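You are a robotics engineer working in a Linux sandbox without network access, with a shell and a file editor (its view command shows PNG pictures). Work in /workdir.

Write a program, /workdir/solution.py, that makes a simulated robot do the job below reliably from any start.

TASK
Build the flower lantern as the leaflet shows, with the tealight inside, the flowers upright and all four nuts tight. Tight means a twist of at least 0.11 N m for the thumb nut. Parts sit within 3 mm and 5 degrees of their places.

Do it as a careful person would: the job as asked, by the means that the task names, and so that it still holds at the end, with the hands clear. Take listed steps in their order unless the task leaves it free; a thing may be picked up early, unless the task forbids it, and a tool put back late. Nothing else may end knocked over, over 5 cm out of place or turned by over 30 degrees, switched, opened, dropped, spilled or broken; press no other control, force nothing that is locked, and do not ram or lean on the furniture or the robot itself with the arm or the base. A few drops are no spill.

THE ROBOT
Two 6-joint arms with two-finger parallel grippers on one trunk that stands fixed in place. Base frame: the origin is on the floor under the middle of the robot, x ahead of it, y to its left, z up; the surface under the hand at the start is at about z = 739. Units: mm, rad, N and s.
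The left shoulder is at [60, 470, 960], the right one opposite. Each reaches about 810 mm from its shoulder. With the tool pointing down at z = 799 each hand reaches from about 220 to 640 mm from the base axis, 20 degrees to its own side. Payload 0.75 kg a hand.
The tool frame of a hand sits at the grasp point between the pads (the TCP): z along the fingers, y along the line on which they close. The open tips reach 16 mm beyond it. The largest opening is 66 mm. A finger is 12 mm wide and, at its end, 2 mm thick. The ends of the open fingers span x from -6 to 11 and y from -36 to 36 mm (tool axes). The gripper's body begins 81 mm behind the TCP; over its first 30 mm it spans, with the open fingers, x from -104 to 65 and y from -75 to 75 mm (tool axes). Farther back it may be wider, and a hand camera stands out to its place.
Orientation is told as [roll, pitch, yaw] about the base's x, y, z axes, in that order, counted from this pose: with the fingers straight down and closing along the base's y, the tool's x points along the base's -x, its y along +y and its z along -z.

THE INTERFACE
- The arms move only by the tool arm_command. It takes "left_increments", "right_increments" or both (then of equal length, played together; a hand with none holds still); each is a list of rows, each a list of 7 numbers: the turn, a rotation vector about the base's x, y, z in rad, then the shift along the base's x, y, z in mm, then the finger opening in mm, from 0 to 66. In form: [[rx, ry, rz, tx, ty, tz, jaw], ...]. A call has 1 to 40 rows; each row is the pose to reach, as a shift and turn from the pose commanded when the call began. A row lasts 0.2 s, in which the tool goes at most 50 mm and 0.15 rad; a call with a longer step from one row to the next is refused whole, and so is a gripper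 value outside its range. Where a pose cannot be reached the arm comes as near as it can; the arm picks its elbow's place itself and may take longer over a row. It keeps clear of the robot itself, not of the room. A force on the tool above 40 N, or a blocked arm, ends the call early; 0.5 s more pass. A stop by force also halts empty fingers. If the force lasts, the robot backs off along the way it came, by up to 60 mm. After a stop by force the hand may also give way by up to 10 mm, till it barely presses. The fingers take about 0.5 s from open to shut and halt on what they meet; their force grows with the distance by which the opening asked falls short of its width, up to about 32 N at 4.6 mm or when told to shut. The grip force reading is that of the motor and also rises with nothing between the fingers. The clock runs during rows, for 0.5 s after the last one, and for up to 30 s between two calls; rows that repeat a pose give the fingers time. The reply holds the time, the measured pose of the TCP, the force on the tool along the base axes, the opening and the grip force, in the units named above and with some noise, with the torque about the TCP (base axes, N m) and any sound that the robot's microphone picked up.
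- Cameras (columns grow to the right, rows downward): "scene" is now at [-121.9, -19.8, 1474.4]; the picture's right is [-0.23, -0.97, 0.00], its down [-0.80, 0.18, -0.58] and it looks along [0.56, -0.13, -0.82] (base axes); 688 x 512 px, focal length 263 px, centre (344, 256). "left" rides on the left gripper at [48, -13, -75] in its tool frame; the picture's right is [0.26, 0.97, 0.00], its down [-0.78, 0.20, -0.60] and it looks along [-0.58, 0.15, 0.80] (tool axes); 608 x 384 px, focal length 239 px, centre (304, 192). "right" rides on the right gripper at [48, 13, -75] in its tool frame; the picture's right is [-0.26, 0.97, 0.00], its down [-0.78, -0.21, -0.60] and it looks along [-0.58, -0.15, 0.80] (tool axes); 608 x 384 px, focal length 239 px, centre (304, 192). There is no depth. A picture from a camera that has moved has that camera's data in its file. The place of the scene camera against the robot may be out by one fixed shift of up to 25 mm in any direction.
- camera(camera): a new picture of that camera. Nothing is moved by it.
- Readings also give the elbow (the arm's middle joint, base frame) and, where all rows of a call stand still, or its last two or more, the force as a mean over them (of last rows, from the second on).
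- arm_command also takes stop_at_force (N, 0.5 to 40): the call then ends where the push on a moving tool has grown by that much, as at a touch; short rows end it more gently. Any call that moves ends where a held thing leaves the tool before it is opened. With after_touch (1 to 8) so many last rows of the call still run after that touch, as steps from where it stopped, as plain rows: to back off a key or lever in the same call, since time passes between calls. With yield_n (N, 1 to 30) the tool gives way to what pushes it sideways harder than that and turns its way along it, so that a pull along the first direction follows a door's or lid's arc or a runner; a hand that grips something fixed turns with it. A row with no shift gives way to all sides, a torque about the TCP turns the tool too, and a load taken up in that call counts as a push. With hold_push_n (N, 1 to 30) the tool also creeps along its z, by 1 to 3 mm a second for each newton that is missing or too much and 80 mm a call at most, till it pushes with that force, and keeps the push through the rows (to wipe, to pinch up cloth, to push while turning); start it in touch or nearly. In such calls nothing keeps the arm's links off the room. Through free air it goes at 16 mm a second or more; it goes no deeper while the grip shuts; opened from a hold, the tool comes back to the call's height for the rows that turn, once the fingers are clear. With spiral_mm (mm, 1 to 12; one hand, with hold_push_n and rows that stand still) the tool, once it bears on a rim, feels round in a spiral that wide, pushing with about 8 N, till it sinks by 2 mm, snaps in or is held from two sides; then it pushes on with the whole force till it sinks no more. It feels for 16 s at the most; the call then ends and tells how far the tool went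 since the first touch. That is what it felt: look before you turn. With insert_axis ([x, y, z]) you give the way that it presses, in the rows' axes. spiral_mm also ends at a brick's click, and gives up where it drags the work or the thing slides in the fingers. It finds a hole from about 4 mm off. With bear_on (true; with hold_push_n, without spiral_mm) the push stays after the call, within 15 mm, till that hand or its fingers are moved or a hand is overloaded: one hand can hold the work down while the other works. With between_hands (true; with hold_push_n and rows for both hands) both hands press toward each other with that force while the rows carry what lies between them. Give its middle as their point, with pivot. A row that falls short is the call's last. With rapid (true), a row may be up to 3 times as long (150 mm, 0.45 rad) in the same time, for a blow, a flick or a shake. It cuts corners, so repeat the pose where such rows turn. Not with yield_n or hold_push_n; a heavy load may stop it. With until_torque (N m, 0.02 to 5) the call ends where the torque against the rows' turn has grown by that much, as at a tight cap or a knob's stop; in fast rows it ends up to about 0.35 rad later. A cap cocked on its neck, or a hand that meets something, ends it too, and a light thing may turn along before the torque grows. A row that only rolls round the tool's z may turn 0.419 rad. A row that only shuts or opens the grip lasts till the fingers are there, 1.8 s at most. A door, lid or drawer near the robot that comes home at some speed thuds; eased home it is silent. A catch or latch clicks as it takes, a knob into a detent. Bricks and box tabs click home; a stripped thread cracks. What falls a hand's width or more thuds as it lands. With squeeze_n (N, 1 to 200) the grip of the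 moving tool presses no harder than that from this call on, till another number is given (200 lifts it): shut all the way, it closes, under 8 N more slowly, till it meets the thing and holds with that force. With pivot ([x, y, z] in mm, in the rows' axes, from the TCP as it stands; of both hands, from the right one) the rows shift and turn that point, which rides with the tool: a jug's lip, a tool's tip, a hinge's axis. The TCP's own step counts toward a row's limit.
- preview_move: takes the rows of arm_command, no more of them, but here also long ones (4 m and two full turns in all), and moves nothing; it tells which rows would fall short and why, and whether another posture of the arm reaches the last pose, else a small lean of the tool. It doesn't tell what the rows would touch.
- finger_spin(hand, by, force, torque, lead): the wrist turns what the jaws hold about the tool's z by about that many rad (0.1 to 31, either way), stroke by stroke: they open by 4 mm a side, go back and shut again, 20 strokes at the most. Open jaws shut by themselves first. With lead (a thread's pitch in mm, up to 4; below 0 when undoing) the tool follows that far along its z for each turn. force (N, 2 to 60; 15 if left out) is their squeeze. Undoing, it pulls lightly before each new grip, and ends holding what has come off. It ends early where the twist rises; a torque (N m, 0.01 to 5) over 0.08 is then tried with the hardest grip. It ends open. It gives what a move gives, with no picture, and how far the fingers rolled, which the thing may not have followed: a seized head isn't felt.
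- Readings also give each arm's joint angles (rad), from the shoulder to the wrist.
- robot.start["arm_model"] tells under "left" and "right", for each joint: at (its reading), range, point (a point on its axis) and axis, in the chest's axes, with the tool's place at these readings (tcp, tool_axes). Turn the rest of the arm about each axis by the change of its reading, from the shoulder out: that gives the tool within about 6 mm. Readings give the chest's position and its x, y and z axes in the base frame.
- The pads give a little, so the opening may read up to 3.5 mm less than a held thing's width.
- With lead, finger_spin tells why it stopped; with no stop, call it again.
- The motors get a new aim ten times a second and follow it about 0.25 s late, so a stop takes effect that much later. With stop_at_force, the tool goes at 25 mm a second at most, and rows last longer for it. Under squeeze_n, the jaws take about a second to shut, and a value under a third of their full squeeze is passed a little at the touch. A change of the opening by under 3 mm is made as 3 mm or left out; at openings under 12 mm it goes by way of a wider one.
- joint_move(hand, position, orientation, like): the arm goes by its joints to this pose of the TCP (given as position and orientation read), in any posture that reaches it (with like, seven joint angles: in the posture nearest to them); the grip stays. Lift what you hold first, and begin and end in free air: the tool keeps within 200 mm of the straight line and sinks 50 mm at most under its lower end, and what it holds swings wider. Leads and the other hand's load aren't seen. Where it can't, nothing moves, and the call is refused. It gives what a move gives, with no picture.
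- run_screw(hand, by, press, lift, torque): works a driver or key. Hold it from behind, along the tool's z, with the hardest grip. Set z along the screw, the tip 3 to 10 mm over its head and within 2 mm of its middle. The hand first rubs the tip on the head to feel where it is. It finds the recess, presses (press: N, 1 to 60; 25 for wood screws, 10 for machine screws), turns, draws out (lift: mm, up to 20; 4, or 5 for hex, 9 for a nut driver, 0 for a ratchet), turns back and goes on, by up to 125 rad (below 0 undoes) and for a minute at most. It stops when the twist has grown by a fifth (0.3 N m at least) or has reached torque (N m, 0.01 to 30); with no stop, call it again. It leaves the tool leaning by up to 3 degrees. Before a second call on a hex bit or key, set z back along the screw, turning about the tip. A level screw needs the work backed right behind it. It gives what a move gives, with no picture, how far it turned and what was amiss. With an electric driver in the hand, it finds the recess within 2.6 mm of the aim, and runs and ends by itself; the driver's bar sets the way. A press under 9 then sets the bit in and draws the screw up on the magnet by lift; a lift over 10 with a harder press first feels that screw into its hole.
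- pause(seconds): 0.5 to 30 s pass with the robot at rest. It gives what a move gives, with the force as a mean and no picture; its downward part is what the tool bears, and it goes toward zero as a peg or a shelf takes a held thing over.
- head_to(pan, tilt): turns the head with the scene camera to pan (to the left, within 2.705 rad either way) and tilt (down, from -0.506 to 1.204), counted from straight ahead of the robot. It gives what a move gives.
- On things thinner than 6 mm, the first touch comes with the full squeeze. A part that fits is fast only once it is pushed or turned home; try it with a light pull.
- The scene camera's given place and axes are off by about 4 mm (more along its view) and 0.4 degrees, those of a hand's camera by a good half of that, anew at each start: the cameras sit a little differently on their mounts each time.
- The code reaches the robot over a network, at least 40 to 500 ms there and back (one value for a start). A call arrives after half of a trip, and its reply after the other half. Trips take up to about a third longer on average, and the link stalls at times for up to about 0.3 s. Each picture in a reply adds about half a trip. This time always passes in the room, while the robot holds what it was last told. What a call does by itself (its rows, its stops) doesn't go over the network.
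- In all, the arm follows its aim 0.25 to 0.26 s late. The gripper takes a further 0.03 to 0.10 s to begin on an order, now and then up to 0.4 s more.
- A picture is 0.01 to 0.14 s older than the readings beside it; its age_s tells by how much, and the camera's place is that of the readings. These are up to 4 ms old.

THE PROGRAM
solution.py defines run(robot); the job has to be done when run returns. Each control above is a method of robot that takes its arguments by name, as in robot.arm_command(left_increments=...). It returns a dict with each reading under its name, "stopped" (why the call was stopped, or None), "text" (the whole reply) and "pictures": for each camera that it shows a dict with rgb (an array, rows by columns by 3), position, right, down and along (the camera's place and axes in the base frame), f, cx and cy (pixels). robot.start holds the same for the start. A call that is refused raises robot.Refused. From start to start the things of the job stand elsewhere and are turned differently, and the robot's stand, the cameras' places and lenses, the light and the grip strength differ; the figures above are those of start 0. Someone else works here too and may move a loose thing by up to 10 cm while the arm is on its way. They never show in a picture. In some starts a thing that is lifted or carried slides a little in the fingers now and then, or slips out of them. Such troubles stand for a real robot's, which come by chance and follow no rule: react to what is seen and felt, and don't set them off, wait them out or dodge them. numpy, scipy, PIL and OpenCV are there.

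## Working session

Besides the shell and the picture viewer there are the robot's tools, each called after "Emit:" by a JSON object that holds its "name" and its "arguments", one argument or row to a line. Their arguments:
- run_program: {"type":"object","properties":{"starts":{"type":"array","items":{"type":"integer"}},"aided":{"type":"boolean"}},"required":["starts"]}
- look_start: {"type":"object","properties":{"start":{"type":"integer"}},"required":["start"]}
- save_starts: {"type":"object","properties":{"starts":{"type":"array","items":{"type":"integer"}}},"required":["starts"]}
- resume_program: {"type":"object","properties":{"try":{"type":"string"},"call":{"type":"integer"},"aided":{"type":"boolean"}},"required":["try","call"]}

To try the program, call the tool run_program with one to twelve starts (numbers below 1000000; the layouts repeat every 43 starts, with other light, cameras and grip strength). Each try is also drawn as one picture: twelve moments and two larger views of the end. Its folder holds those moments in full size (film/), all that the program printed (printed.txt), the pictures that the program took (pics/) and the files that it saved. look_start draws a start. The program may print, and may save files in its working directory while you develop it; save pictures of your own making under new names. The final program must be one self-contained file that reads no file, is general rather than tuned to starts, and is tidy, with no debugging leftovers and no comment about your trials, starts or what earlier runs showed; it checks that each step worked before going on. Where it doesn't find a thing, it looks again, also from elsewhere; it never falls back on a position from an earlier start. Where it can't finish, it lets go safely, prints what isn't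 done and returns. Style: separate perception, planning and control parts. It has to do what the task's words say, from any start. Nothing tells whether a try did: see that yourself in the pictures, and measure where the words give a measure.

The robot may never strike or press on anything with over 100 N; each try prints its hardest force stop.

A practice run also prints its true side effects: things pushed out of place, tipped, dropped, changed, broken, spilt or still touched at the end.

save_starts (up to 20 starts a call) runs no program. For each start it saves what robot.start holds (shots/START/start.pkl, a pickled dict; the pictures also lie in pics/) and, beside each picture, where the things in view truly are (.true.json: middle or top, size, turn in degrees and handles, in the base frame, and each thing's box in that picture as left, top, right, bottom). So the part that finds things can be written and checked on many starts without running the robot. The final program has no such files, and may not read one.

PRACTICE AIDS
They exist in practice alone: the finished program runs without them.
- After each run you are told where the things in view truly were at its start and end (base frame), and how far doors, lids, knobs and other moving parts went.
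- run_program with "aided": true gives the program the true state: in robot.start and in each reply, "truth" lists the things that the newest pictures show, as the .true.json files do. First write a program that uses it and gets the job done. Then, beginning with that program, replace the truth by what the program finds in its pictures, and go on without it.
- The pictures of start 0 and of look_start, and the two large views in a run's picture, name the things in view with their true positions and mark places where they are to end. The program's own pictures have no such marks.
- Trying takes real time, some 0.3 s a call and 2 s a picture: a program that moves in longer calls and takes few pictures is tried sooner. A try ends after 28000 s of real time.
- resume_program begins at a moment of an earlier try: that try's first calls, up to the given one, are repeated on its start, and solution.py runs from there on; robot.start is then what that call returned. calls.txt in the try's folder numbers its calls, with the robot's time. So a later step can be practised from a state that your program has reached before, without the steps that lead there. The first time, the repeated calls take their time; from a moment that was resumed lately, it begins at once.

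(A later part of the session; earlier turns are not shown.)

```bash
cd /workdir; wc -l dev/p*.py dev/hooks.py solution.py
```

```text
   199 dev/p1_basics.py
   202 dev/p2_shapes.py
   183 dev/p3_calib.py
   158 dev/p4_fit.py
   107 dev/p5_world.py
   201 dev/p5z_find.py
   419 dev/p6_plan.py
   153 dev/p7_arm.py
   381 dev/p8_skills.py
   181 dev/p9_task.py
    65 dev/plansim.py
    90 dev/hooks.py
  2277 solution.py
  4616 total
```

```bash
cd /workdir; cat dev/p1_basics.py dev/p2_shapes.py
```

```text
"""Builds the flower lantern of the leaflet: tealight, posts, panes, roof and thumb nuts.

Lengths are in mm, angles in rad, poses are 4 x 4 matrices in the robot's base frame.
"""
import copy
import functools
import itertools

import cv2
import numpy as np
from scipy.sparse.csgraph import dijkstra
from scipy.spatial import ConvexHull, KDTree
from scipy.spatial.transform import Rotation

# ======================================================================================
# Geometry
# ======================================================================================

UP = np.array([0.0, 0.0, 1.0])
SIDES = {"left": 1, "right": -1}


class Trouble(Exception):
    """A step did not work out."""


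def rot(vector):
    return Rotation.from_rotvec(vector).as_matrix()


def rotvec(matrix):
    return Rotation.from_matrix(matrix).as_rotvec()


def rot_x(a):
    c, s = np.cos(a), np.sin(a)
    return np.array([[1, 0, 0], [0, c, -s], [0, s, c]])


def rot_y(a):
    c, s = np.cos(a), np.sin(a)
    return np.array([[c, 0, s], [0, 1, 0], [-s, 0, c]])


def rot_z(a):
    c, s = np.cos(a), np.sin(a)
    return np.array([[c, -s, 0], [s, c, 0], [0, 0, 1]])


def pose(position=(0, 0, 0), axes=None):
    T = np.eye(4)
    T[:3, 3] = position
    if axes is not None:
        T[:3, :3] = axes
    return T


def inverse(T):
    return pose(-T[:3, :3].T @ T[:3, 3], T[:3, :3].T)


def apply(T, points):
    return np.asarray(points, float) @ T[:3, :3].T + T[:3, 3]


def shifted(T, shift):
    return pose(T[:3, 3] + shift, T[:3, :3])


def raised(T, height):
    return shifted(T, UP * height)


def difference(to, start):
    """Shift and rotation vector, along the base axes, that lead from start to to."""
    return np.r_[to[:3, 3] - start[:3, 3], rotvec(to[:3, :3] @ start[:3, :3].T)]


def moved(T, step):
    return pose(T[:3, 3] + step[:3], rot(step[3:]) @ T[:3, :3])


def between(a, b, spacing=15.0):
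    """Poses on the straight way from a to b, b included."""
    step = difference(b, a)
    count = int(max(np.linalg.norm(step[:3]) / spacing, np.linalg.norm(step[3:]) / 0.1)) + 1
    return [moved(a, step * k / count) for k in range(1, count + 1)]


def unit(v):
    return v / np.maximum(np.linalg.norm(v, axis=-1, keepdims=True), 1e-9)


def wrap(angle, period=2 * np.pi):
    return (angle + period / 2) % period - period / 2


def yaw_of(T):
    return np.arctan2(T[1, 0] - T[0, 1], T[0, 0] + T[1, 1])


def tilt_of(T):
    return np.arccos(np.clip(T[2, 2], -1, 1))


def standing(x, y, z, yaw=0.0):
    return pose((x, y, z), rot_z(yaw))


def levelled(T):
    return standing(*T[:3, 3], yaw_of(T))


def turn_between(a, b):
    """The shortest rotation that takes direction a to direction b."""
    axis = np.cross(a, b)
    return rot(unit(axis) * np.arctan2(np.linalg.norm(axis), a @ b))


POINTING_DOWN = np.diag([-1.0, 1.0, -1.0])


def tool_axes(roll, pitch, yaw):
    return rot_z(yaw) @ rot_y(pitch) @ rot_x(roll) @ POINTING_DOWN


class Kinematics:
    """One arm's linkage, and how its true posture and camera differ from the readings."""

    UPPER_ARM = np.array([59.55, 0.0, 300.0])
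    FOREARM = 300.0
    HAND = 199.7
    WRIST_TO_TOOL = np.array([[0, 0, 1.0], [0, 1, 0], [-1, 0, 0]])
    # Spread of the errors: joint offsets, sag of the joints, shift and turn of the camera in its own axes.
    ERROR_SPREAD = np.array([0.02, 0.01, 0.01, 0.05, 0.04, 0.05,
                             1e-5, 0.003, 0.003, 0.005, 0.003, 1e-5,
                             1.4, 1.4, 4.0, 0.004, 0.004, 0.004])

    def __init__(self, shoulder, mount):
        self.shoulder = np.asarray(shoulder, float)
        self.mount = mount
        self.errors = np.zeros(len(self.ERROR_SPREAD))
        self.stand = np.eye(4)  # the robot's frame in one that is truly level

    def links(self, q):
        """Elbow, wrist, the six joint axes and the tool's pose."""
        R = rot_z(q[0]) @ rot_y(q[1])
        elbow = self.shoulder + R @ self.UPPER_ARM
        fore = R @ rot_y(q[2] - np.pi / 2)
        wrist = elbow + fore[:, 0] * self.FOREARM
        hand = fore @ rot_x(q[3]) @ rot_y(q[4])
        axes = np.array([UP, R[:, 1], R[:, 1], fore[:, 0], hand[:, 1], hand[:, 0]])
        return elbow, wrist, axes, pose(wrist + hand[:, 0] * self.HAND, hand @ rot_x(q[5]) @ self.WRIST_TO_TOOL)

    def forward(self, q):
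        return self.links(q)[3]

    def jacobian(self, q, point=None):
        elbow, wrist, axes, T = self.links(q)
        pivots = np.array([self.shoulder, self.shoulder, elbow, wrist, wrist, wrist])
        return np.vstack([np.cross(axes, (T[:3, 3] if point is None else point) - pivots).T, axes.T])

    def solve(self, T):
        """Joint angles with the elbow up, or None beyond the arm's reach."""
        w = T[:3, 3] - T[:3, 2] * self.HAND - self.shoulder
        out, distance, upper = np.hypot(w[0], w[1]), np.linalg.norm(w), np.linalg.norm(self.UPPER_ARM)
        cosine = (upper ** 2 + distance ** 2 - self.FOREARM ** 2) / (2 * upper * distance)
        if abs(cosine) > 1:
            return None
        lean = np.arctan2(out, w[2]) - np.arccos(cosine)
        fore = np.arctan2(out - upper * np.sin(lean), w[2] - upper * np.cos(lean))
        waist, shoulder = np.arctan2(w[1], w[0]), lean - np.arctan2(self.UPPER_ARM[0], self.UPPER_ARM[2])
        W = (rot_z(waist) @ rot_y(fore - np.pi / 2)).T @ T[:3, :3] @ self.WRIST_TO_TOOL.T
        return np.array([waist, shoulder, fore - shoulder, np.arctan2(W[1, 0], -W[2, 0]),
                         np.arccos(np.clip(W[0, 0], -1, 1)), np.arctan2(W[0, 1], W[0, 2])])

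    def weight_arms(self, q):
        """Lever of the hand's weight about each joint, in forearm lengths."""
        T = self.forward(q)
        return -self.jacobian(q, T[:3, 3] - 130 * T[:3, 2])[2] / self.FOREARM

    def deviation(self, q, errors=None):
        """True minus read joint angles."""
        errors = self.errors if errors is None else errors
        return errors[:6] + errors[6:12] * self.weight_arms(q)

    def camera_in_tool(self, errors=None):
        return self.mount @ moved(np.eye(4), (self.errors if errors is None else errors)[12:])

    def true_tool(self, q, errors=None):
        return self.stand @ self.forward(q + self.deviation(q, errors))

    def true_camera(self, q, errors=None):
        return self.true_tool(q, errors) @ self.camera_in_tool(errors)

    def reading_for(self, T):
        """The joint readings at which the tool truly is at T, or None."""
        q = self.solve(inverse(self.stand) @ T)
        return None if q is None else q - self.deviation(q - self.errors[:6])


# ======================================================================================
# The shapes of the kit's parts and of the gripper
# ======================================================================================

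COLOURS = ("brown", "pink", "reddish", "gold", "white", "tan", "flame", "any")


def convex(corners):
    """The planes of the convex body round the corners; inside, plane @ (x, y, z, 1) < 0."""
    return np.unique(ConvexHull(corners).equations.round(6), axis=0)


def box(xs, ys, zs):
    return np.array(list(itertools.product(xs, ys, zs)), float)


def ring_directions(count):
    angles = np.arange(count) * 2 * np.pi / count
    return np.c_[np.cos(angles), np.sin(angles), np.zeros(count)]


def outside_by(planes, points):
    return (points @ planes[:, :3].T + planes[:, 3]).max(-1)


def line(a, b, spacing):
    count = max(1, round(np.linalg.norm(np.subtract(b, a)) / spacing))
    return np.add(a, (np.arange(count)[:, None] + 0.5) / count * np.subtract(b, a))


class Shape:
    """A rigid thing made of blocks and drums; its origin is the middle of its underside."""

    def __init__(self, name, colour, spacing, turns):
        self.name, self.colour, self.spacing = name, colour, spacing
        self.turns = turns          # how many turns about z leave it the same; 0 for a round thing
        self.solids, self.drums = [], []
        self.edges = np.zeros((0, 13))  # point, direction, the normals of the two faces, colour
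        self.skin = np.zeros((0, 3))

    def add_edge(self, points, direction, face, other_face, colour=None):
        columns = np.broadcast_arrays(points, direction, face, other_face)
        index = np.full((len(points), 1), COLOURS.index(colour or self.colour))
        self.edges = np.vstack([self.edges, np.hstack([*columns, index])])

    def block(self, size, foot=(0, 0, 0)):
        half, axes = np.array(size) / 2, np.eye(3)
        middle = foot + UP * half
        self.solids.append(convex(middle + half * box(*[(-1, 1)] * 3)))
        for i, s, t in itertools.product(range(3), (-1, 1), (-1, 1)):
            along, face, other = axes[i], s * axes[i - 1], t * axes[i - 2]
            ends = [middle + half * (face + other + end * along) for end in (-1, 1)]
            self.add_edge(line(*ends, self.spacing), along, face, other)
        ticks = [np.linspace(-h, h, int(h / 2.5) + 2) for h in half]
        points = box(*ticks)
        self.skin = np.vstack([self.skin, middle + points[(abs(points) == half).any(1)]])
        return self

    def circle(self, radius, middle, face, outward=1, colour=None):
        out = ring_directions(max(12, round(2 * np.pi * radius / min(self.spacing, 2.0))))
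        self.add_edge(middle + radius * out, np.cross(UP, out), face, outward * out if outward else face, colour)
        return self

    def drum(self, radius, height, foot=(0, 0, 0), colour=None, rims=True, solid=True):
        foot, out = np.array(foot, float), ring_directions(16)
        ends = foot, foot + UP * height
        if solid:
            self.solids.append(convex(np.vstack([end + radius * out for end in ends])))
        if rims:
            self.circle(radius, ends[0], -UP, colour=colour).circle(radius, ends[1], UP, colour=colour)
        self.drums.append((line(*ends, self.spacing), radius, COLOURS.index(colour or self.colour)))
        out = ring_directions(int(radius * 1.3) + 3)
        levels = np.linspace(*ends, int(height / 4) + 2)
        self.skin = np.vstack([self.skin, (levels[:, None] + radius * out).reshape(-1, 3)])
        return self

    def square(self, side, middle):
        for out in ring_directions(4):
            along = np.cross(UP, out)
            ends = [middle + side / 2 * (out + end * along) for end in (-1, 1)]
            self.add_edge(line(*ends, self.spacing), along, UP, UP)
        return self

    def finish(self):
        """Leaves out the edges at which its pieces join."""
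        points, across = self.edges[:, :3], 0.2 * (self.edges[:, 6:9] - self.edges[:, 9:12])
        joined = np.zeros(len(points), bool)
        for planes, sign in itertools.product(self.solids, (-1, 1)):
            joined |= outside_by(planes, points + sign * across) < -0.01
        self.edges = self.edges[~joined]
        low, high = self.skin.min(0), self.skin.max(0)
        self.height, self.middle = high[2], (low + high) / 2
        self.radius = np.linalg.norm(self.skin[:, :2], axis=1).max()
        self.bound = np.linalg.norm(self.skin - self.middle, axis=1).max()
        return self

    def outline(self, eye):
        """The edges that face the eye: points, directions, outward directions (zero within
        the outline) and colours."""
        e = self.edges
        facing = [((eye - e[:, :3]) * e[:, k:k + 3]).sum(1) > 0 for k in (6, 9)]
        outward = (e[:, 6:9] + e[:, 9:12]) * (facing[0] != facing[1])[:, None]
        rows = [np.hstack([e[:, :6], outward, e[:, 12:]])[facing[0] | facing[1]]]
        for middles, radius, colour in self.drums:
            toward = (eye - middles[0]) * [1, 1, 0]
            if np.linalg.norm(toward) > 1.5 * radius:
                for sign in (-1, 1):
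                    out = rot_z(sign * np.arccos(radius / np.linalg.norm(toward))) @ unit(toward)
                    rows.append(np.hstack([middles + radius * out, np.tile([*UP, *out, colour], (len(middles), 1))]))
        rows = np.vstack(rows)
        return rows[:, :3], rows[:, 3:6], rows[:, 6:9], rows[:, 9].astype(int)

    def hides(self, points, eye):
        """Which points the shape hides from the eye, both in its own frame."""
        hidden = np.zeros(len(points), bool)
        ways = eye - points
        nearest = np.clip(((self.middle - points) * ways).sum(1) / (ways ** 2).sum(1), 0, 1)
        near = np.linalg.norm(points + nearest[:, None] * ways - self.middle, axis=1) < self.bound
        if near.any():
            for planes in self.solids:
                rate = ways[near] @ planes[:, :3].T + 1e-9
                meets = -(points[near] @ planes[:, :3].T + planes[:, 3] + 0.3) / rate
                enters = np.where(rate < 0, meets, 0).max(1, initial=0)
                hidden[near] |= enters < np.where(rate > 0, meets, 1).min(1, initial=1)
        return hidden


ROD_PLACES = 40.0 * np.array([[1, 1, 0], [-1, 1, 0], [-1, -1, 0], [1, -1, 0]])
BASE_SIDE, BASE_TOP, POCKET_FLOOR, RING_TOP = 120.0, 20.0, 14.0, 28.0
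ROD_WIDTH, ROD_TOP = 4.8, 119.0
POST_WIDTH, POST_HEIGHT = 18.0, 92.0
PANE_WIDTH, PANE_THICKNESS, PANE_HEIGHT = 68.0, 4.0, 85.0
ROOF_SIDE, ROOF_PLATE, KNOB_RADIUS = 112.0, 5.0, 15.0
NUT_RADIUS, NUT_HEIGHT = 10.0, 11.5
TEALIGHT_RADIUS, TEALIGHT_HEIGHT = 19.0, 19.5
BOARD_SIZE = np.array([300.0, 640.0, 11.0])


def base_shape():
    shape = Shape("base", "brown", 3.0, 4).block((BASE_SIDE, BASE_SIDE, BASE_TOP))
    shape.drum(22.4, RING_TOP - BASE_TOP, UP * BASE_TOP, "gold", rims=False, solid=False)
    shape.circle(22.5, UP * (RING_TOP - 1), UP, 1, "gold").circle(19.9, UP * (RING_TOP - 1), UP, -1, "gold")
    for place in ROD_PLACES:
        shape.square(20.5, place + UP * BASE_TOP)
        shape.drum(ROD_WIDTH / 2, ROD_TOP - 12 - BASE_TOP, place + UP * BASE_TOP, "any", rims=False)
        shape.drum(ROD_WIDTH / 2, 12, place + UP * (ROD_TOP - 12), "any")
    return shape.finish()


def post_shape():
    shape = Shape("post", "brown", 2.0, 4).block((11, 11, POST_HEIGHT))
    for place in ROD_PLACES:
        shape.block((6.5, 6.5, POST_HEIGHT), np.sign(place) * (POST_WIDTH - 6.6) / 2)
    return shape.circle(3.0, UP * POST_HEIGHT, UP, 0, "any").circle(3.0, 0 * UP, -UP, 0, "any").finish()


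def roof_shape():
    shape = Shape("roof", "brown", 3.0, 4).block((ROOF_SIDE, ROOF_SIDE, ROOF_PLATE))
    for place in ROD_PLACES:
        shape.circle(3.6, place + UP * ROOF_PLATE, UP, 0, "any")
    shape.drum(KNOB_RADIUS, 24, UP * 9, rims=False).circle(18, UP * ROOF_PLATE, UP, 0)
    return shape.drum(18, 1, UP * 34).drum(8, 7, UP * 35, rims=False).finish()


def nut_shape():
    shape = Shape("nut", "gold", 1.5, 0).drum(NUT_RADIUS, NUT_HEIGHT - 1.2, 0.6 * UP)
    for level, face in ((0, -UP), (NUT_HEIGHT, UP)):
        shape.circle(2.75, UP * level, face, 0, "any").circle(NUT_RADIUS - 0.6, UP * level, face, 0)
    return shape.finish()


def tealight_shape():
    shape = Shape("tealight", "white", 2.0, 0).drum(TEALIGHT_RADIUS, TEALIGHT_HEIGHT)
    return shape.drum(3.5, 12, UP * (TEALIGHT_HEIGHT + 3), "flame", rims=False).finish()


BASE, POST, ROOF, NUT, TEALIGHT = base_shape(), post_shape(), roof_shape(), nut_shape(), tealight_shape()
PANE = Shape("pane", "reddish", 1.0, 2).block((PANE_WIDTH, PANE_THICKNESS, PANE_HEIGHT)).finish()
BOARD = Shape("board", "tan", 8.0, 2).block(BOARD_SIZE).finish()


@functools.lru_cache
def symmetries(shape, upright=False):
    """The poses at which a shape looks as it does at the origin."""
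    count = shape.turns or 24
    turns = [standing(0, 0, 0, k * 2 * np.pi / count) for k in range(count)]
    if shape in (POST, NUT) and not upright:
        turns += [pose(UP * shape.height, rot_x(np.pi)) @ turn for turn in turns]
    return np.array(turns)


# Cuts through a finger: z, the two ends in x, and its inner and outer face from the pad's plane.
FINGER_CUTS = ((16, -1, 6, 0, 2), (0, -8, 11, 1, 11), (-20, -16, 17, 2, 19), (-48, -29, 27, 5, 24), (-75, -22, 22, 5, 24))
FINGERTIP = 16.0
FULL_OPENING = 66.0


def finger_corners(opening, sign):
    return np.vstack([box((x0, x1), sign * (opening / 2 + np.array([inner, outer])), (z,))
                      for z, x0, x1, inner, outer in FINGER_CUTS])
```

```bash
cd /workdir; cat dev/p3_calib.py dev/p4_fit.py dev/p5_world.py
```

```text
# ======================================================================================
# Perception: pictures and self-calibration
# ======================================================================================

def camera_pose(picture):
    u, _, vt = np.linalg.svd(np.array([picture["right"], picture["down"], picture["along"]], float).T)
    return pose(picture["position"], u @ vt)


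class View:
    """A picture of a hand's camera, with the arm's posture when it was taken."""

    def __init__(self, picture, side, kinematics, opening):
        self.rgb = np.asarray(picture["rgb"], np.uint8)
        self.f = picture["f"]
        self.centre = np.array([picture["cx"], picture["cy"]]) - 0.5
        self.side, self.kinematics, self.opening = side, kinematics, opening
        self.joints = kinematics.solve(camera_pose(picture) @ inverse(kinematics.mount))
        self.balance = np.ones(3)
        self.locate()

    def locate(self):
        self.tool = self.kinematics.true_tool(self.joints)
        self.camera = self.tool @ self.kinematics.camera_in_tool()
        self.eye = self.camera[:3, 3]

    def moved_to(self, tool):
        """The view's geometry with the tool at another pose."""
        view = copy.copy(self)
        view.free, view.tool, view.camera = self.free, tool, tool @ self.kinematics.camera_in_tool()
        view.eye = view.camera[:3, 3]
        return view

    def project(self, points):
        """Pixels of points, and how far they lie along the view."""
        local = (points - self.eye) @ self.camera[:3, :3]
        depth = local[..., 2]
        return local[..., :2] / np.maximum(depth, 1.0)[..., None] * self.f + self.centre, depth

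    def shows(self, point):
        pixel, depth = self.project(point)
        return depth > 40 and sample(self.free, pixel[None, None], cv2.INTER_NEAREST)[0, 0] > 0

    def rays(self, pixels):
        flat = (np.asarray(pixels, float) - self.centre) / self.f
        return unit(np.concatenate([flat, np.ones(flat.shape[:-1] + (1,))], -1) @ self.camera[:3, :3].T)

    def uncovered(self, *loads, margin=5):
        """The pixels that the hand's own fingers and loads, points in its frame, leave free."""
        mask = np.ones(self.rgb.shape[:2], np.uint8)
        for points in (finger_corners(self.opening, -1), finger_corners(self.opening, 1), *loads):
            pixels, depth = self.project(apply(self.tool, points))
            cv2.fillConvexPoly(mask, cv2.convexHull(pixels[depth > 8].round().astype(np.int32)), 0)
        return cv2.erode(mask, np.ones((2 * margin + 1,) * 2), borderValue=0)

    def tints(self):
        """Logarithms of red over green and of green over blue, and the brightness."""
        r, g, b = (cv2.GaussianBlur(self.rgb, (0, 0), 0.6).astype(np.float32) * self.balance + 4).transpose(2, 0, 1)
        return np.log(r / g), np.log(g / b), (r + g + b) / 3

    def colours(self):
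        """How well each pixel fits each of COLOURS, from 0 to 255."""
        warm, yellow, bright = self.tints()
        red = warm - 0.55 * yellow
        above = lambda value, level, soft: np.clip(0.5 + (value - level) / soft, 0, 1)
        white = above(-np.hypot(warm, yellow), -0.2, 0.1) * above(bright, 70, 40)
        amid_white = cv2.morphologyEx(white, cv2.MORPH_CLOSE, cv2.getStructuringElement(cv2.MORPH_ELLIPSE, (17, 17)))
        maps = (above(red, 0.10, 0.08) * above(yellow, 0.03, 0.08) * above(-bright, -175, 30),
                above(red, 0.13, 0.08) * above(-yellow, -0.07, 0.08) * above(bright, 45, 20),
                above(red, 0.10, 0.08),
                above(yellow, 0.80, 0.20) * above(-red, 0.04, 0.10),
                white,
                above(-abs(red), -0.09, 0.06) * above(-abs(yellow - 0.47), -0.24, 0.08) * above(bright, 60, 20),
                above(yellow, 0.35, 0.2) * above(warm, 0.2, 0.1) * amid_white,
                np.ones_like(red))
        return (255 * np.array(maps)).astype(np.uint8)

    def free(self):
        return self.uncovered()


def feature_tracks(views, masks):
    """Points of the room that several views show: lists of (view's index, pixel)."""
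    sift = cv2.SIFT_create(1500, contrastThreshold=0.012, enable_precise_upscale=True)
    pixels, descriptors = [], []
    for view, mask in zip(views, masks):
        keys, d = sift.detectAndCompute(cv2.cvtColor(view.rgb, cv2.COLOR_RGB2GRAY), mask.astype(np.uint8))
        pixels.append(np.array([k.pt for k in keys]).reshape(-1, 2))
        descriptors.append(None if len(keys) < 10 else np.sqrt(d / d.sum(1, keepdims=True)))
    parent = {}

    def root(a):
        while parent.setdefault(a, a) != a:
            a = parent[a]
        return a

    for i, j in itertools.combinations(range(len(views)), 2):
        if descriptors[i] is None or descriptors[j] is None:
            continue
        likeness = descriptors[i] @ descriptors[j].T
        rows = np.arange(len(likeness))
        best, second = np.argpartition(-likeness, 1, axis=1)[:, :2].T
        distinct = 1 - likeness[rows, best] < 0.6 * (1 - likeness[rows, second])
        a = rows[distinct & (likeness.argmax(0)[best] == rows)]
        if len(a) < 12:
            continue
        flat = [(pixels[k][n] - views[k].centre) / views[k].f for k, n in ((i, a), (j, best[a]))]
        _, agree = cv2.findEssentialMat(*flat, np.eye(3), cv2.RANSAC, 0.995, 0.9 / views[i].f, 300)
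        if agree is not None and agree.sum() >= 11:
            for n in a[agree[:, 0] > 0]:
                parent[root((i, n))] = root((j, best[n]))
    groups = {}
    for key in list(parent):
        groups.setdefault(root(key), []).append(key)
    return [[(i, pixels[i][n]) for i, n in group] for group in groups.values()
            if len({i for i, _ in group}) == len(group)]


def triangulate(eyes, rays):
    across = np.eye(3) - rays[:, :, None] * rays[:, None, :]
    return np.linalg.solve(across.sum(0) + 1e-9 * np.eye(3), np.einsum("nij,nj->i", across, eyes))


def calibrate(views, masks):
    """Finds both arms' errors by bundle adjustment. Returns the points of the room that it used."""
    arms = {view.side: view.kinematics for view in views}
    size = len(Kinematics.ERROR_SPREAD)
    first = {side: size * k for k, side in enumerate(arms)}
    points, seen = [], []
    for track in feature_tracks(views, masks):
        eyes = np.array([views[i].eye for i, _ in track])
        rays = np.array([views[i].rays(pixel) for i, pixel in track])
        point = triangulate(eyes, rays)
        if ((rays @ rays.T).min() < np.cos(0.12) and np.linalg.norm(point - eyes, axis=1).min() > 100
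                and (unit(point - eyes) * rays).sum(1).min() > np.cos(0.15)):
            seen += [(i, len(points), *((pixel - views[i].centre) / views[i].f)) for i, pixel in track]
            points.append(point)
    if len(points) < 60:
        raise Trouble("too few features to calibrate the arms")
    points, seen = np.array(points), np.array(seen)
    of_view, of_point, measured = seen[:, 0].astype(int), seen[:, 1].astype(int), seen[:, 2:]
    firmness = np.tile(Kinematics.ERROR_SPREAD, len(arms)) ** -2.0
    for step in range(30):
        slopes = np.zeros((len(views), 6, len(firmness)))
        for view, slope in zip(views, slopes):
            view.locate()
            for k, nudge in enumerate(1e-5 * np.eye(size)):
                nudged = view.kinematics.true_camera(view.joints, view.kinematics.errors + nudge)
                slope[:, first[view.side] + k] = difference(nudged, view.camera) / 1e-5
        cameras = np.array([view.camera for view in views])[of_view]
        lever = points[of_point] - cameras[:, :3, 3]
        local = np.einsum("nji,nj->ni", cameras[:, :3, :3], lever)
        depth = np.maximum(local[:, 2:], 20.0)
        miss = (local[:, :2] / depth - measured) * views[0].f
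        by_local = np.concatenate([np.tile(np.eye(2), (len(miss), 1, 1)), -(local[:, :2] / depth)[..., None]], 2)
        by_point = by_local * (views[0].f / depth)[..., None] @ cameras[:, :3, :3].transpose(0, 2, 1)
        by_error = np.concatenate([-by_point, np.cross(by_point, lever[:, None])], 2) @ slopes[of_view]
        distance = np.linalg.norm(miss, axis=1)
        weight = 1 / (1 + (distance / max(0.6, 12 * 0.8 ** step)) ** 2) / 0.4 ** 2
        own = np.tile(np.eye(3) / 200.0 ** 2, (len(points), 1, 1))
        mixed, pull = np.zeros((len(points), len(firmness), 3)), np.zeros((len(points), 3))
        np.add.at(own, of_point, np.einsum("n,nki,nkj->nij", weight, by_point, by_point))
        np.add.at(mixed, of_point, np.einsum("n,nki,nkj->nij", weight, by_error, by_point))
        np.add.at(pull, of_point, -np.einsum("n,nki,nk->ni", weight, by_point, miss))
        flat, flat_weight = by_error.reshape(-1, len(firmness)), np.repeat(weight, 2)
        errors = np.concatenate([arm.errors for arm in arms.values()])
        own = np.linalg.inv(own)
        carried = mixed @ own
        change = np.linalg.solve(
            flat.T * flat_weight @ flat + np.diag(firmness) - np.einsum("pik,pjk->ij", carried, mixed, optimize=True),
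            -flat.T @ (flat_weight * miss.ravel()) - firmness * errors - np.einsum("pik,pk->i", carried, pull))
        points += np.einsum("pij,pj->pi", own, pull - change @ mixed)
        for side, arm in arms.items():
            arm.errors = arm.errors + change[first[side]:first[side] + size]
    for view in views:
        view.locate()
    if np.median(distance) > 1.0:
        raise Trouble("the arms could not be calibrated")
    return points[np.bincount(of_point, distance < 1.0) >= 3]


# ======================================================================================
# Perception: fitting a shape to the edges in pictures
# ======================================================================================

HUE_STRESSED = 2 * np.eye(3) - np.ones((3, 3)) / 3  # so that shadows count for less


def spread_of(shift, turn):
    """Covariance of a pose from the deviations along and about the three axes."""
    return np.diag(np.r_[np.broadcast_to(shift, 3), np.broadcast_to(turn, 3)] ** 2.0)


def carried(spread, lever):
    """The covariance of a pose whose origin lies by lever from that of the given one."""
    transfer = np.eye(6)
    transfer[:3, 3:] = np.cross(np.eye(3), lever).T
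    return transfer @ spread @ transfer.T


class Fit:
    """A fitted pose and its covariance; support is the share of the expected edges that was
    found, and seen is their length in pixels."""

    def __init__(self, T, spread, support=0.0, seen=0.0):
        self.pose, self.spread, self.support, self.seen = T, spread, support, seen


def sample(image, pixels, interpolation=cv2.INTER_LINEAR):
    pixels = pixels.astype(np.float32)
    return cv2.remap(image, pixels[..., 0], pixels[..., 1], interpolation, borderMode=cv2.BORDER_REPLICATE)


def expected_edges(shape, T, view, others, held):
    """Where the view should show edges of the shape at T (in the tool's frame if it is held):
    pixels, normals, colours, whether they are outline, lengths, and slopes by a step of T."""
    frame = view.tool if held else np.eye(4)
    world = frame @ T
    eye = apply(inverse(world), view.eye)
    points, along, outward, colours = shape.outline(eye)
    pixels, depth = view.project(apply(world, points))
    keep = (depth > 30) & (sample(view.free, pixels[None], cv2.INTER_NEAREST)[0] > 0)
    keep[keep] = ~shape.hides(points[keep], eye)
    for other in others:
        if keep.any():
            into = inverse(other.pose)
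            keep[keep] = ~other.shape.hides(apply(into @ world, points[keep]), apply(into, view.eye))
    points, along, outward, colours, pixels, depth = (a[keep] for a in (points, along, outward, colours, pixels, depth))
    way = view.project(apply(world, points + along))[0] - pixels
    normals = unit(way) @ [[0, 1], [-1, 0]]
    aside = ((view.project(apply(world, points + outward))[0] - pixels) * normals).sum(1)
    normals[aside < 0] *= -1
    slant = -(normals * (pixels - view.centre)).sum(1) / view.f
    by_shift = np.c_[normals, slant] * (view.f / depth)[:, None] @ view.camera[:3, :3].T @ frame[:3, :3]
    slopes = np.c_[by_shift, np.cross(points @ T[:3, :3].T, by_shift)]
    return pixels, normals, colours, outward.any(1), np.linalg.norm(way, axis=1) * shape.spacing, slopes


def edges_across(view, pixels, normals, colours, is_outline, reach, count):
    """Offsets and strengths of the likeliest edges along each normal."""
    offsets = np.arange(-reach - 1.5, reach + 1.6, 0.5)
    places = pixels[:, None] + offsets[:, None] * normals[:, None]
    along = (normals @ [[0, 1], [-1, 0]])[:, None]
    image = view.rgb.astype(np.float32)
    profile = sum(sample(image, places + k * along, cv2.INTER_CUBIC) for k in (-0.9, 0, 0.9)) / 3
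    change = np.linalg.norm((profile[:, 2:] - profile[:, :-2]) @ HUE_STRESSED, axis=2)
    own = np.zeros(places.shape[:2])
    for colour in np.unique(colours):
        own[colours == colour] = sample(view.colours[colour], places[colours == colour]) / 255
    before, here, after = change[:, 1:-3], change[:, 2:-2], change[:, 3:-1]
    contrast = here / (profile[:, 3:-3].mean(2) + 25)
    inner, outer = own[:, :-6], own[:, 6:]
    plain = (colours == COLOURS.index("any"))[:, None]
    suits = np.where(is_outline[:, None], inner * (1 - 0.5 * outer * ~plain), 0.6 * np.maximum(inner, outer))
    strengths = contrast ** 2 / (contrast ** 2 + 0.15 ** 2) * (0.1 + 0.9 * suits) * ((here >= before) & (here > after))
    strengths *= sample(view.free, places[:, 3:-3], cv2.INTER_NEAREST)
    peaks = offsets[3:-3] + 0.25 * (before - after) / np.minimum(before - 2 * here + after, -1e-6)
    best = np.argsort(-strengths, axis=1)[:, :count]
    return np.take_along_axis(peaks, best, 1), np.take_along_axis(strengths, best, 1)


def group_edges(members, T, view, others, held):
    """expected_edges of several parts whose poses are given in the frame T."""
    placed, rows = [Part(member.shape, T @ member.pose) for member in members], []
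    for part in placed:
        *row, slopes = expected_edges(part.shape, part.pose, view, [*others, *(p for p in placed if p is not part)], held)
        slopes[:, 3:] += np.cross(part.pose[:3, 3] - T[:3, 3], slopes[:, :3])
        rows.append((*row, slopes))
    return [np.concatenate(column) for column in zip(*rows)]


def fit_shape(shape, guess, spread, views, others=(), held=False, riders=()):
    """The pose near the guess at which the edges of the shape, and of the parts that ride on it,
    lie best on those in the views.

    A seventh unknown, by how many pixels outlines seem too wide, is fitted along.
    """
    members = [Part(shape, np.eye(4)), *riders]
    prior = np.zeros((7, 7))
    prior[:6, :6], prior[6, 6] = spread + 1e-10 * np.eye(6), 0.2 ** 2
    firmness, T = np.linalg.inv(prior), guess
    for wide in (True, False, False):
        rows = []
        for view in views:
            pixels, normals, colours, is_outline, lengths, slopes = group_edges(members, T, view, others, held)
            if len(pixels) >= 8:
                doubt = np.sqrt(np.percentile((slopes @ spread * slopes).sum(1), 90))
                reach = np.clip(round(2.5 * doubt), 3, 28) if wide else 3
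                lengths = np.minimum(lengths, 3.0)
                rows.append((np.c_[slopes, is_outline], lengths, lengths / max(6.0, lengths.sum() / 80), np.full(len(pixels), reach),
                             *edges_across(view, pixels, normals, colours, is_outline, reach, 5 if wide else 3)))
        if not rows:
            return Fit(guess, spread)
        slopes, lengths, weights, reach, peaks, strengths = (np.concatenate(column) for column in zip(*rows))
        back = np.r_[difference(guess, T), 0]
        steps, blurs = np.zeros((1, 7)), (0.9, 0.7, 0.6, 0.6)

        def matches(blur):
            misses = peaks.astype(np.float32) - (steps @ slopes.T).astype(np.float32)[..., None]
            return strengths.astype(np.float32) * np.exp(-0.5 * np.minimum((misses / np.float32(blur)) ** 2, 50))

        def best(blur, count):
            gain = np.log1p(matches(blur).max(2) / 0.2) @ weights
            return steps[np.argsort(0.5 * ((steps - back) @ firmness * (steps - back)).sum(1) - gain)[:count]]

        if wide:
            blur = max(1.0, np.median(reach) / 6)
            draws = np.random.default_rng(0).normal(size=(int(np.clip(4e5 / len(peaks), 60, 40 * np.median(reach))), 7))
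            steps = np.vstack([steps, 1.2 * draws @ np.linalg.cholesky(prior).T])
            steps, blurs = best(blur, 10), np.geomspace(blur, 0.7, 8)
        for blur in blurs:
            shares = matches(blur)
            shares = shares / (shares.sum(2, keepdims=True) + 0.15) * (weights / (0.6 * blur) ** 2)[:, None]
            normal = (slopes.T * shares.sum(2)[:, None]) @ slopes + firmness
            steps = np.linalg.solve(normal, ((shares * peaks).sum(2) @ slopes + firmness @ back)[..., None])[..., 0]
        steps = best(0.7, 1)
        T = moved(T, steps[0, :6])
    found = np.minimum(matches(0.8)[0].max(1) / 0.4, 1)
    counts = lengths * (0.4 + 0.6 * slopes[:, 6])
    return Fit(T, np.linalg.inv(normal[0])[:6, :6], found @ counts / counts.sum(), lengths.sum())


def fit_held(shape, held, view, pivoted=False):
    """Fits a part in the tool's frame; between the pads it may have slid down, or turned if it was pushed."""
    pads = np.array([2.0, 0.0, 8.0])
    down = unit(-view.tool[2, :3] * [1, 0, 1])
    spread = spread_of([0.5, 0.3, 0.5], [0.004, 0.03 if pivoted else 0.003 if shape is NUT else 0.015, 0.004 if shape is PANE else 0.02])
    spread[:3, :3] += 2.5 ** 2 * np.outer(down, down)
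    best = None
    for turn, slide in itertools.product((0, -0.1, 0.1, -0.2, 0.2) if pivoted else (0,), (0, 6, 12)):
        guess = pose(pads + slide * down, rot_y(turn)) @ pose(-pads) @ held
        fit = fit_shape(shape, guess, carried(spread, guess[:3, 3] - pads), [view], held=True)
        if best is None or fit.support > best.support + 0.08:
            best = fit
        if best.support > 0.9:
            break
    return best


# ======================================================================================
# What is known of the bench
# ======================================================================================

TABLE = 739.0
RACK = Shape("rack", "tan", 4.0, 2).block((52, 18, 13)).finish()
POST_TOP = POCKET_FLOOR + POST_HEIGHT

# Where the parts belong, in the base's frame, in the leaflet's order.
SEATS = {
    TEALIGHT: [pose(UP * BASE_TOP)],
    POST: [pose(place + UP * POCKET_FLOOR) for place in ROD_PLACES],
    PANE: [standing(0, 0, BASE_TOP, k * np.pi / 2) @ pose((0, 40, 0)) for k in range(4)],
    ROOF: [pose(UP * POST_TOP)],
    NUT: [pose(place + UP * (POST_TOP + ROOF_PLATE)) for place in ROD_PLACES],
}
# How far above its seat a part first meets what guides it there.
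ENTRY = {TEALIGHT: RING_TOP - BASE_TOP, POST: ROD_TOP - POCKET_FLOOR, PANE: POST_TOP - BASE_TOP,
         ROOF: ROD_TOP - POST_TOP, NUT: ROD_TOP - POST_TOP - ROOF_PLATE}


def steps_from(shape):
    return list(SEATS)[list(SEATS).index(shape):]


class Part:
    """A thing at its pose; seat is its number among SEATS once it is built in."""

    def __init__(self, shape, T):
        self.shape, self.pose, self.seat = shape, T, None
        self.tight = self.retried = False

    @property
    def middle(self):
        return apply(self.pose, self.shape.middle)

    @property
    def skin(self):
        return apply(self.pose, self.shape.skin)


class Bench:
    """The board, the parts and the panes' racks."""

    def __init__(self):
        self.board = pose((450, 0, TABLE + BOARD_SIZE[2]))  # the middle of its top, until it is found
        self.base = Part(BASE, self.board)
        self.parts, self.racks = [self.base], []

    @property
    def level(self):
        return self.board[2, 3]

    def loose(self, shape=None):
        return [part for part in self.parts if shape in (None, part.shape) and part.seat is None]

    def built(self, shape=None):
        return [part for part in self.parts if shape in (None, part.shape) and part.seat is not None]

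    def lantern(self):
        return [self.base, *self.built()]

    def open_seats(self, shape):
        return [k for k in range(len(SEATS[shape])) if k not in [part.seat for part in self.built(shape)]]

    def missing(self, shape):
        return len(SEATS[shape]) - sum(part.shape is shape for part in self.parts)

    def due(self):
        """The shape that is to be built in next, or None."""
        return next((shape for shape in SEATS if self.open_seats(shape)), None)

    def riders(self):
        """The parts that are built in, with their poses in the base's frame."""
        return [Part(part.shape, inverse(self.base.pose) @ part.pose) for part in self.built()]

    def seat_pose(self, shape, seat):
        return self.base.pose @ SEATS[shape][seat]

    def others(self, *parts):
        return [part for part in self.parts + self.racks if part not in parts]

    def move_base(self, T):
        change = T @ inverse(self.base.pose)
        for part in self.lantern():
            part.pose = change @ part.pose

    def beyond_edge(self, points):
        """How far points lie outside the board's outline."""
        return (abs(apply(inverse(self.board), points)[..., :2]) - BOARD_SIZE[:2] / 2).max(-1)

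    def outward(self, point):
        """The direction in which the board's nearest edge faces."""
        local = apply(inverse(self.board), point)[:2]
        axis = np.argmax(abs(local) - BOARD_SIZE[:2] / 2)
        return self.board[:3, axis] * np.sign(local[axis])

    def height_over_ground(self, points):
        """The distance of points from the board or the table."""
        over = points[..., 2] - self.level
        return np.minimum(np.maximum(over, self.beyond_edge(points)), over + BOARD_SIZE[2])

    def ceiling(self):
        """The height above which all is clear."""
        return max([self.level + ROD_TOP] + [part.pose[2, 3] + part.shape.height for part in self.built()]) + 18
```

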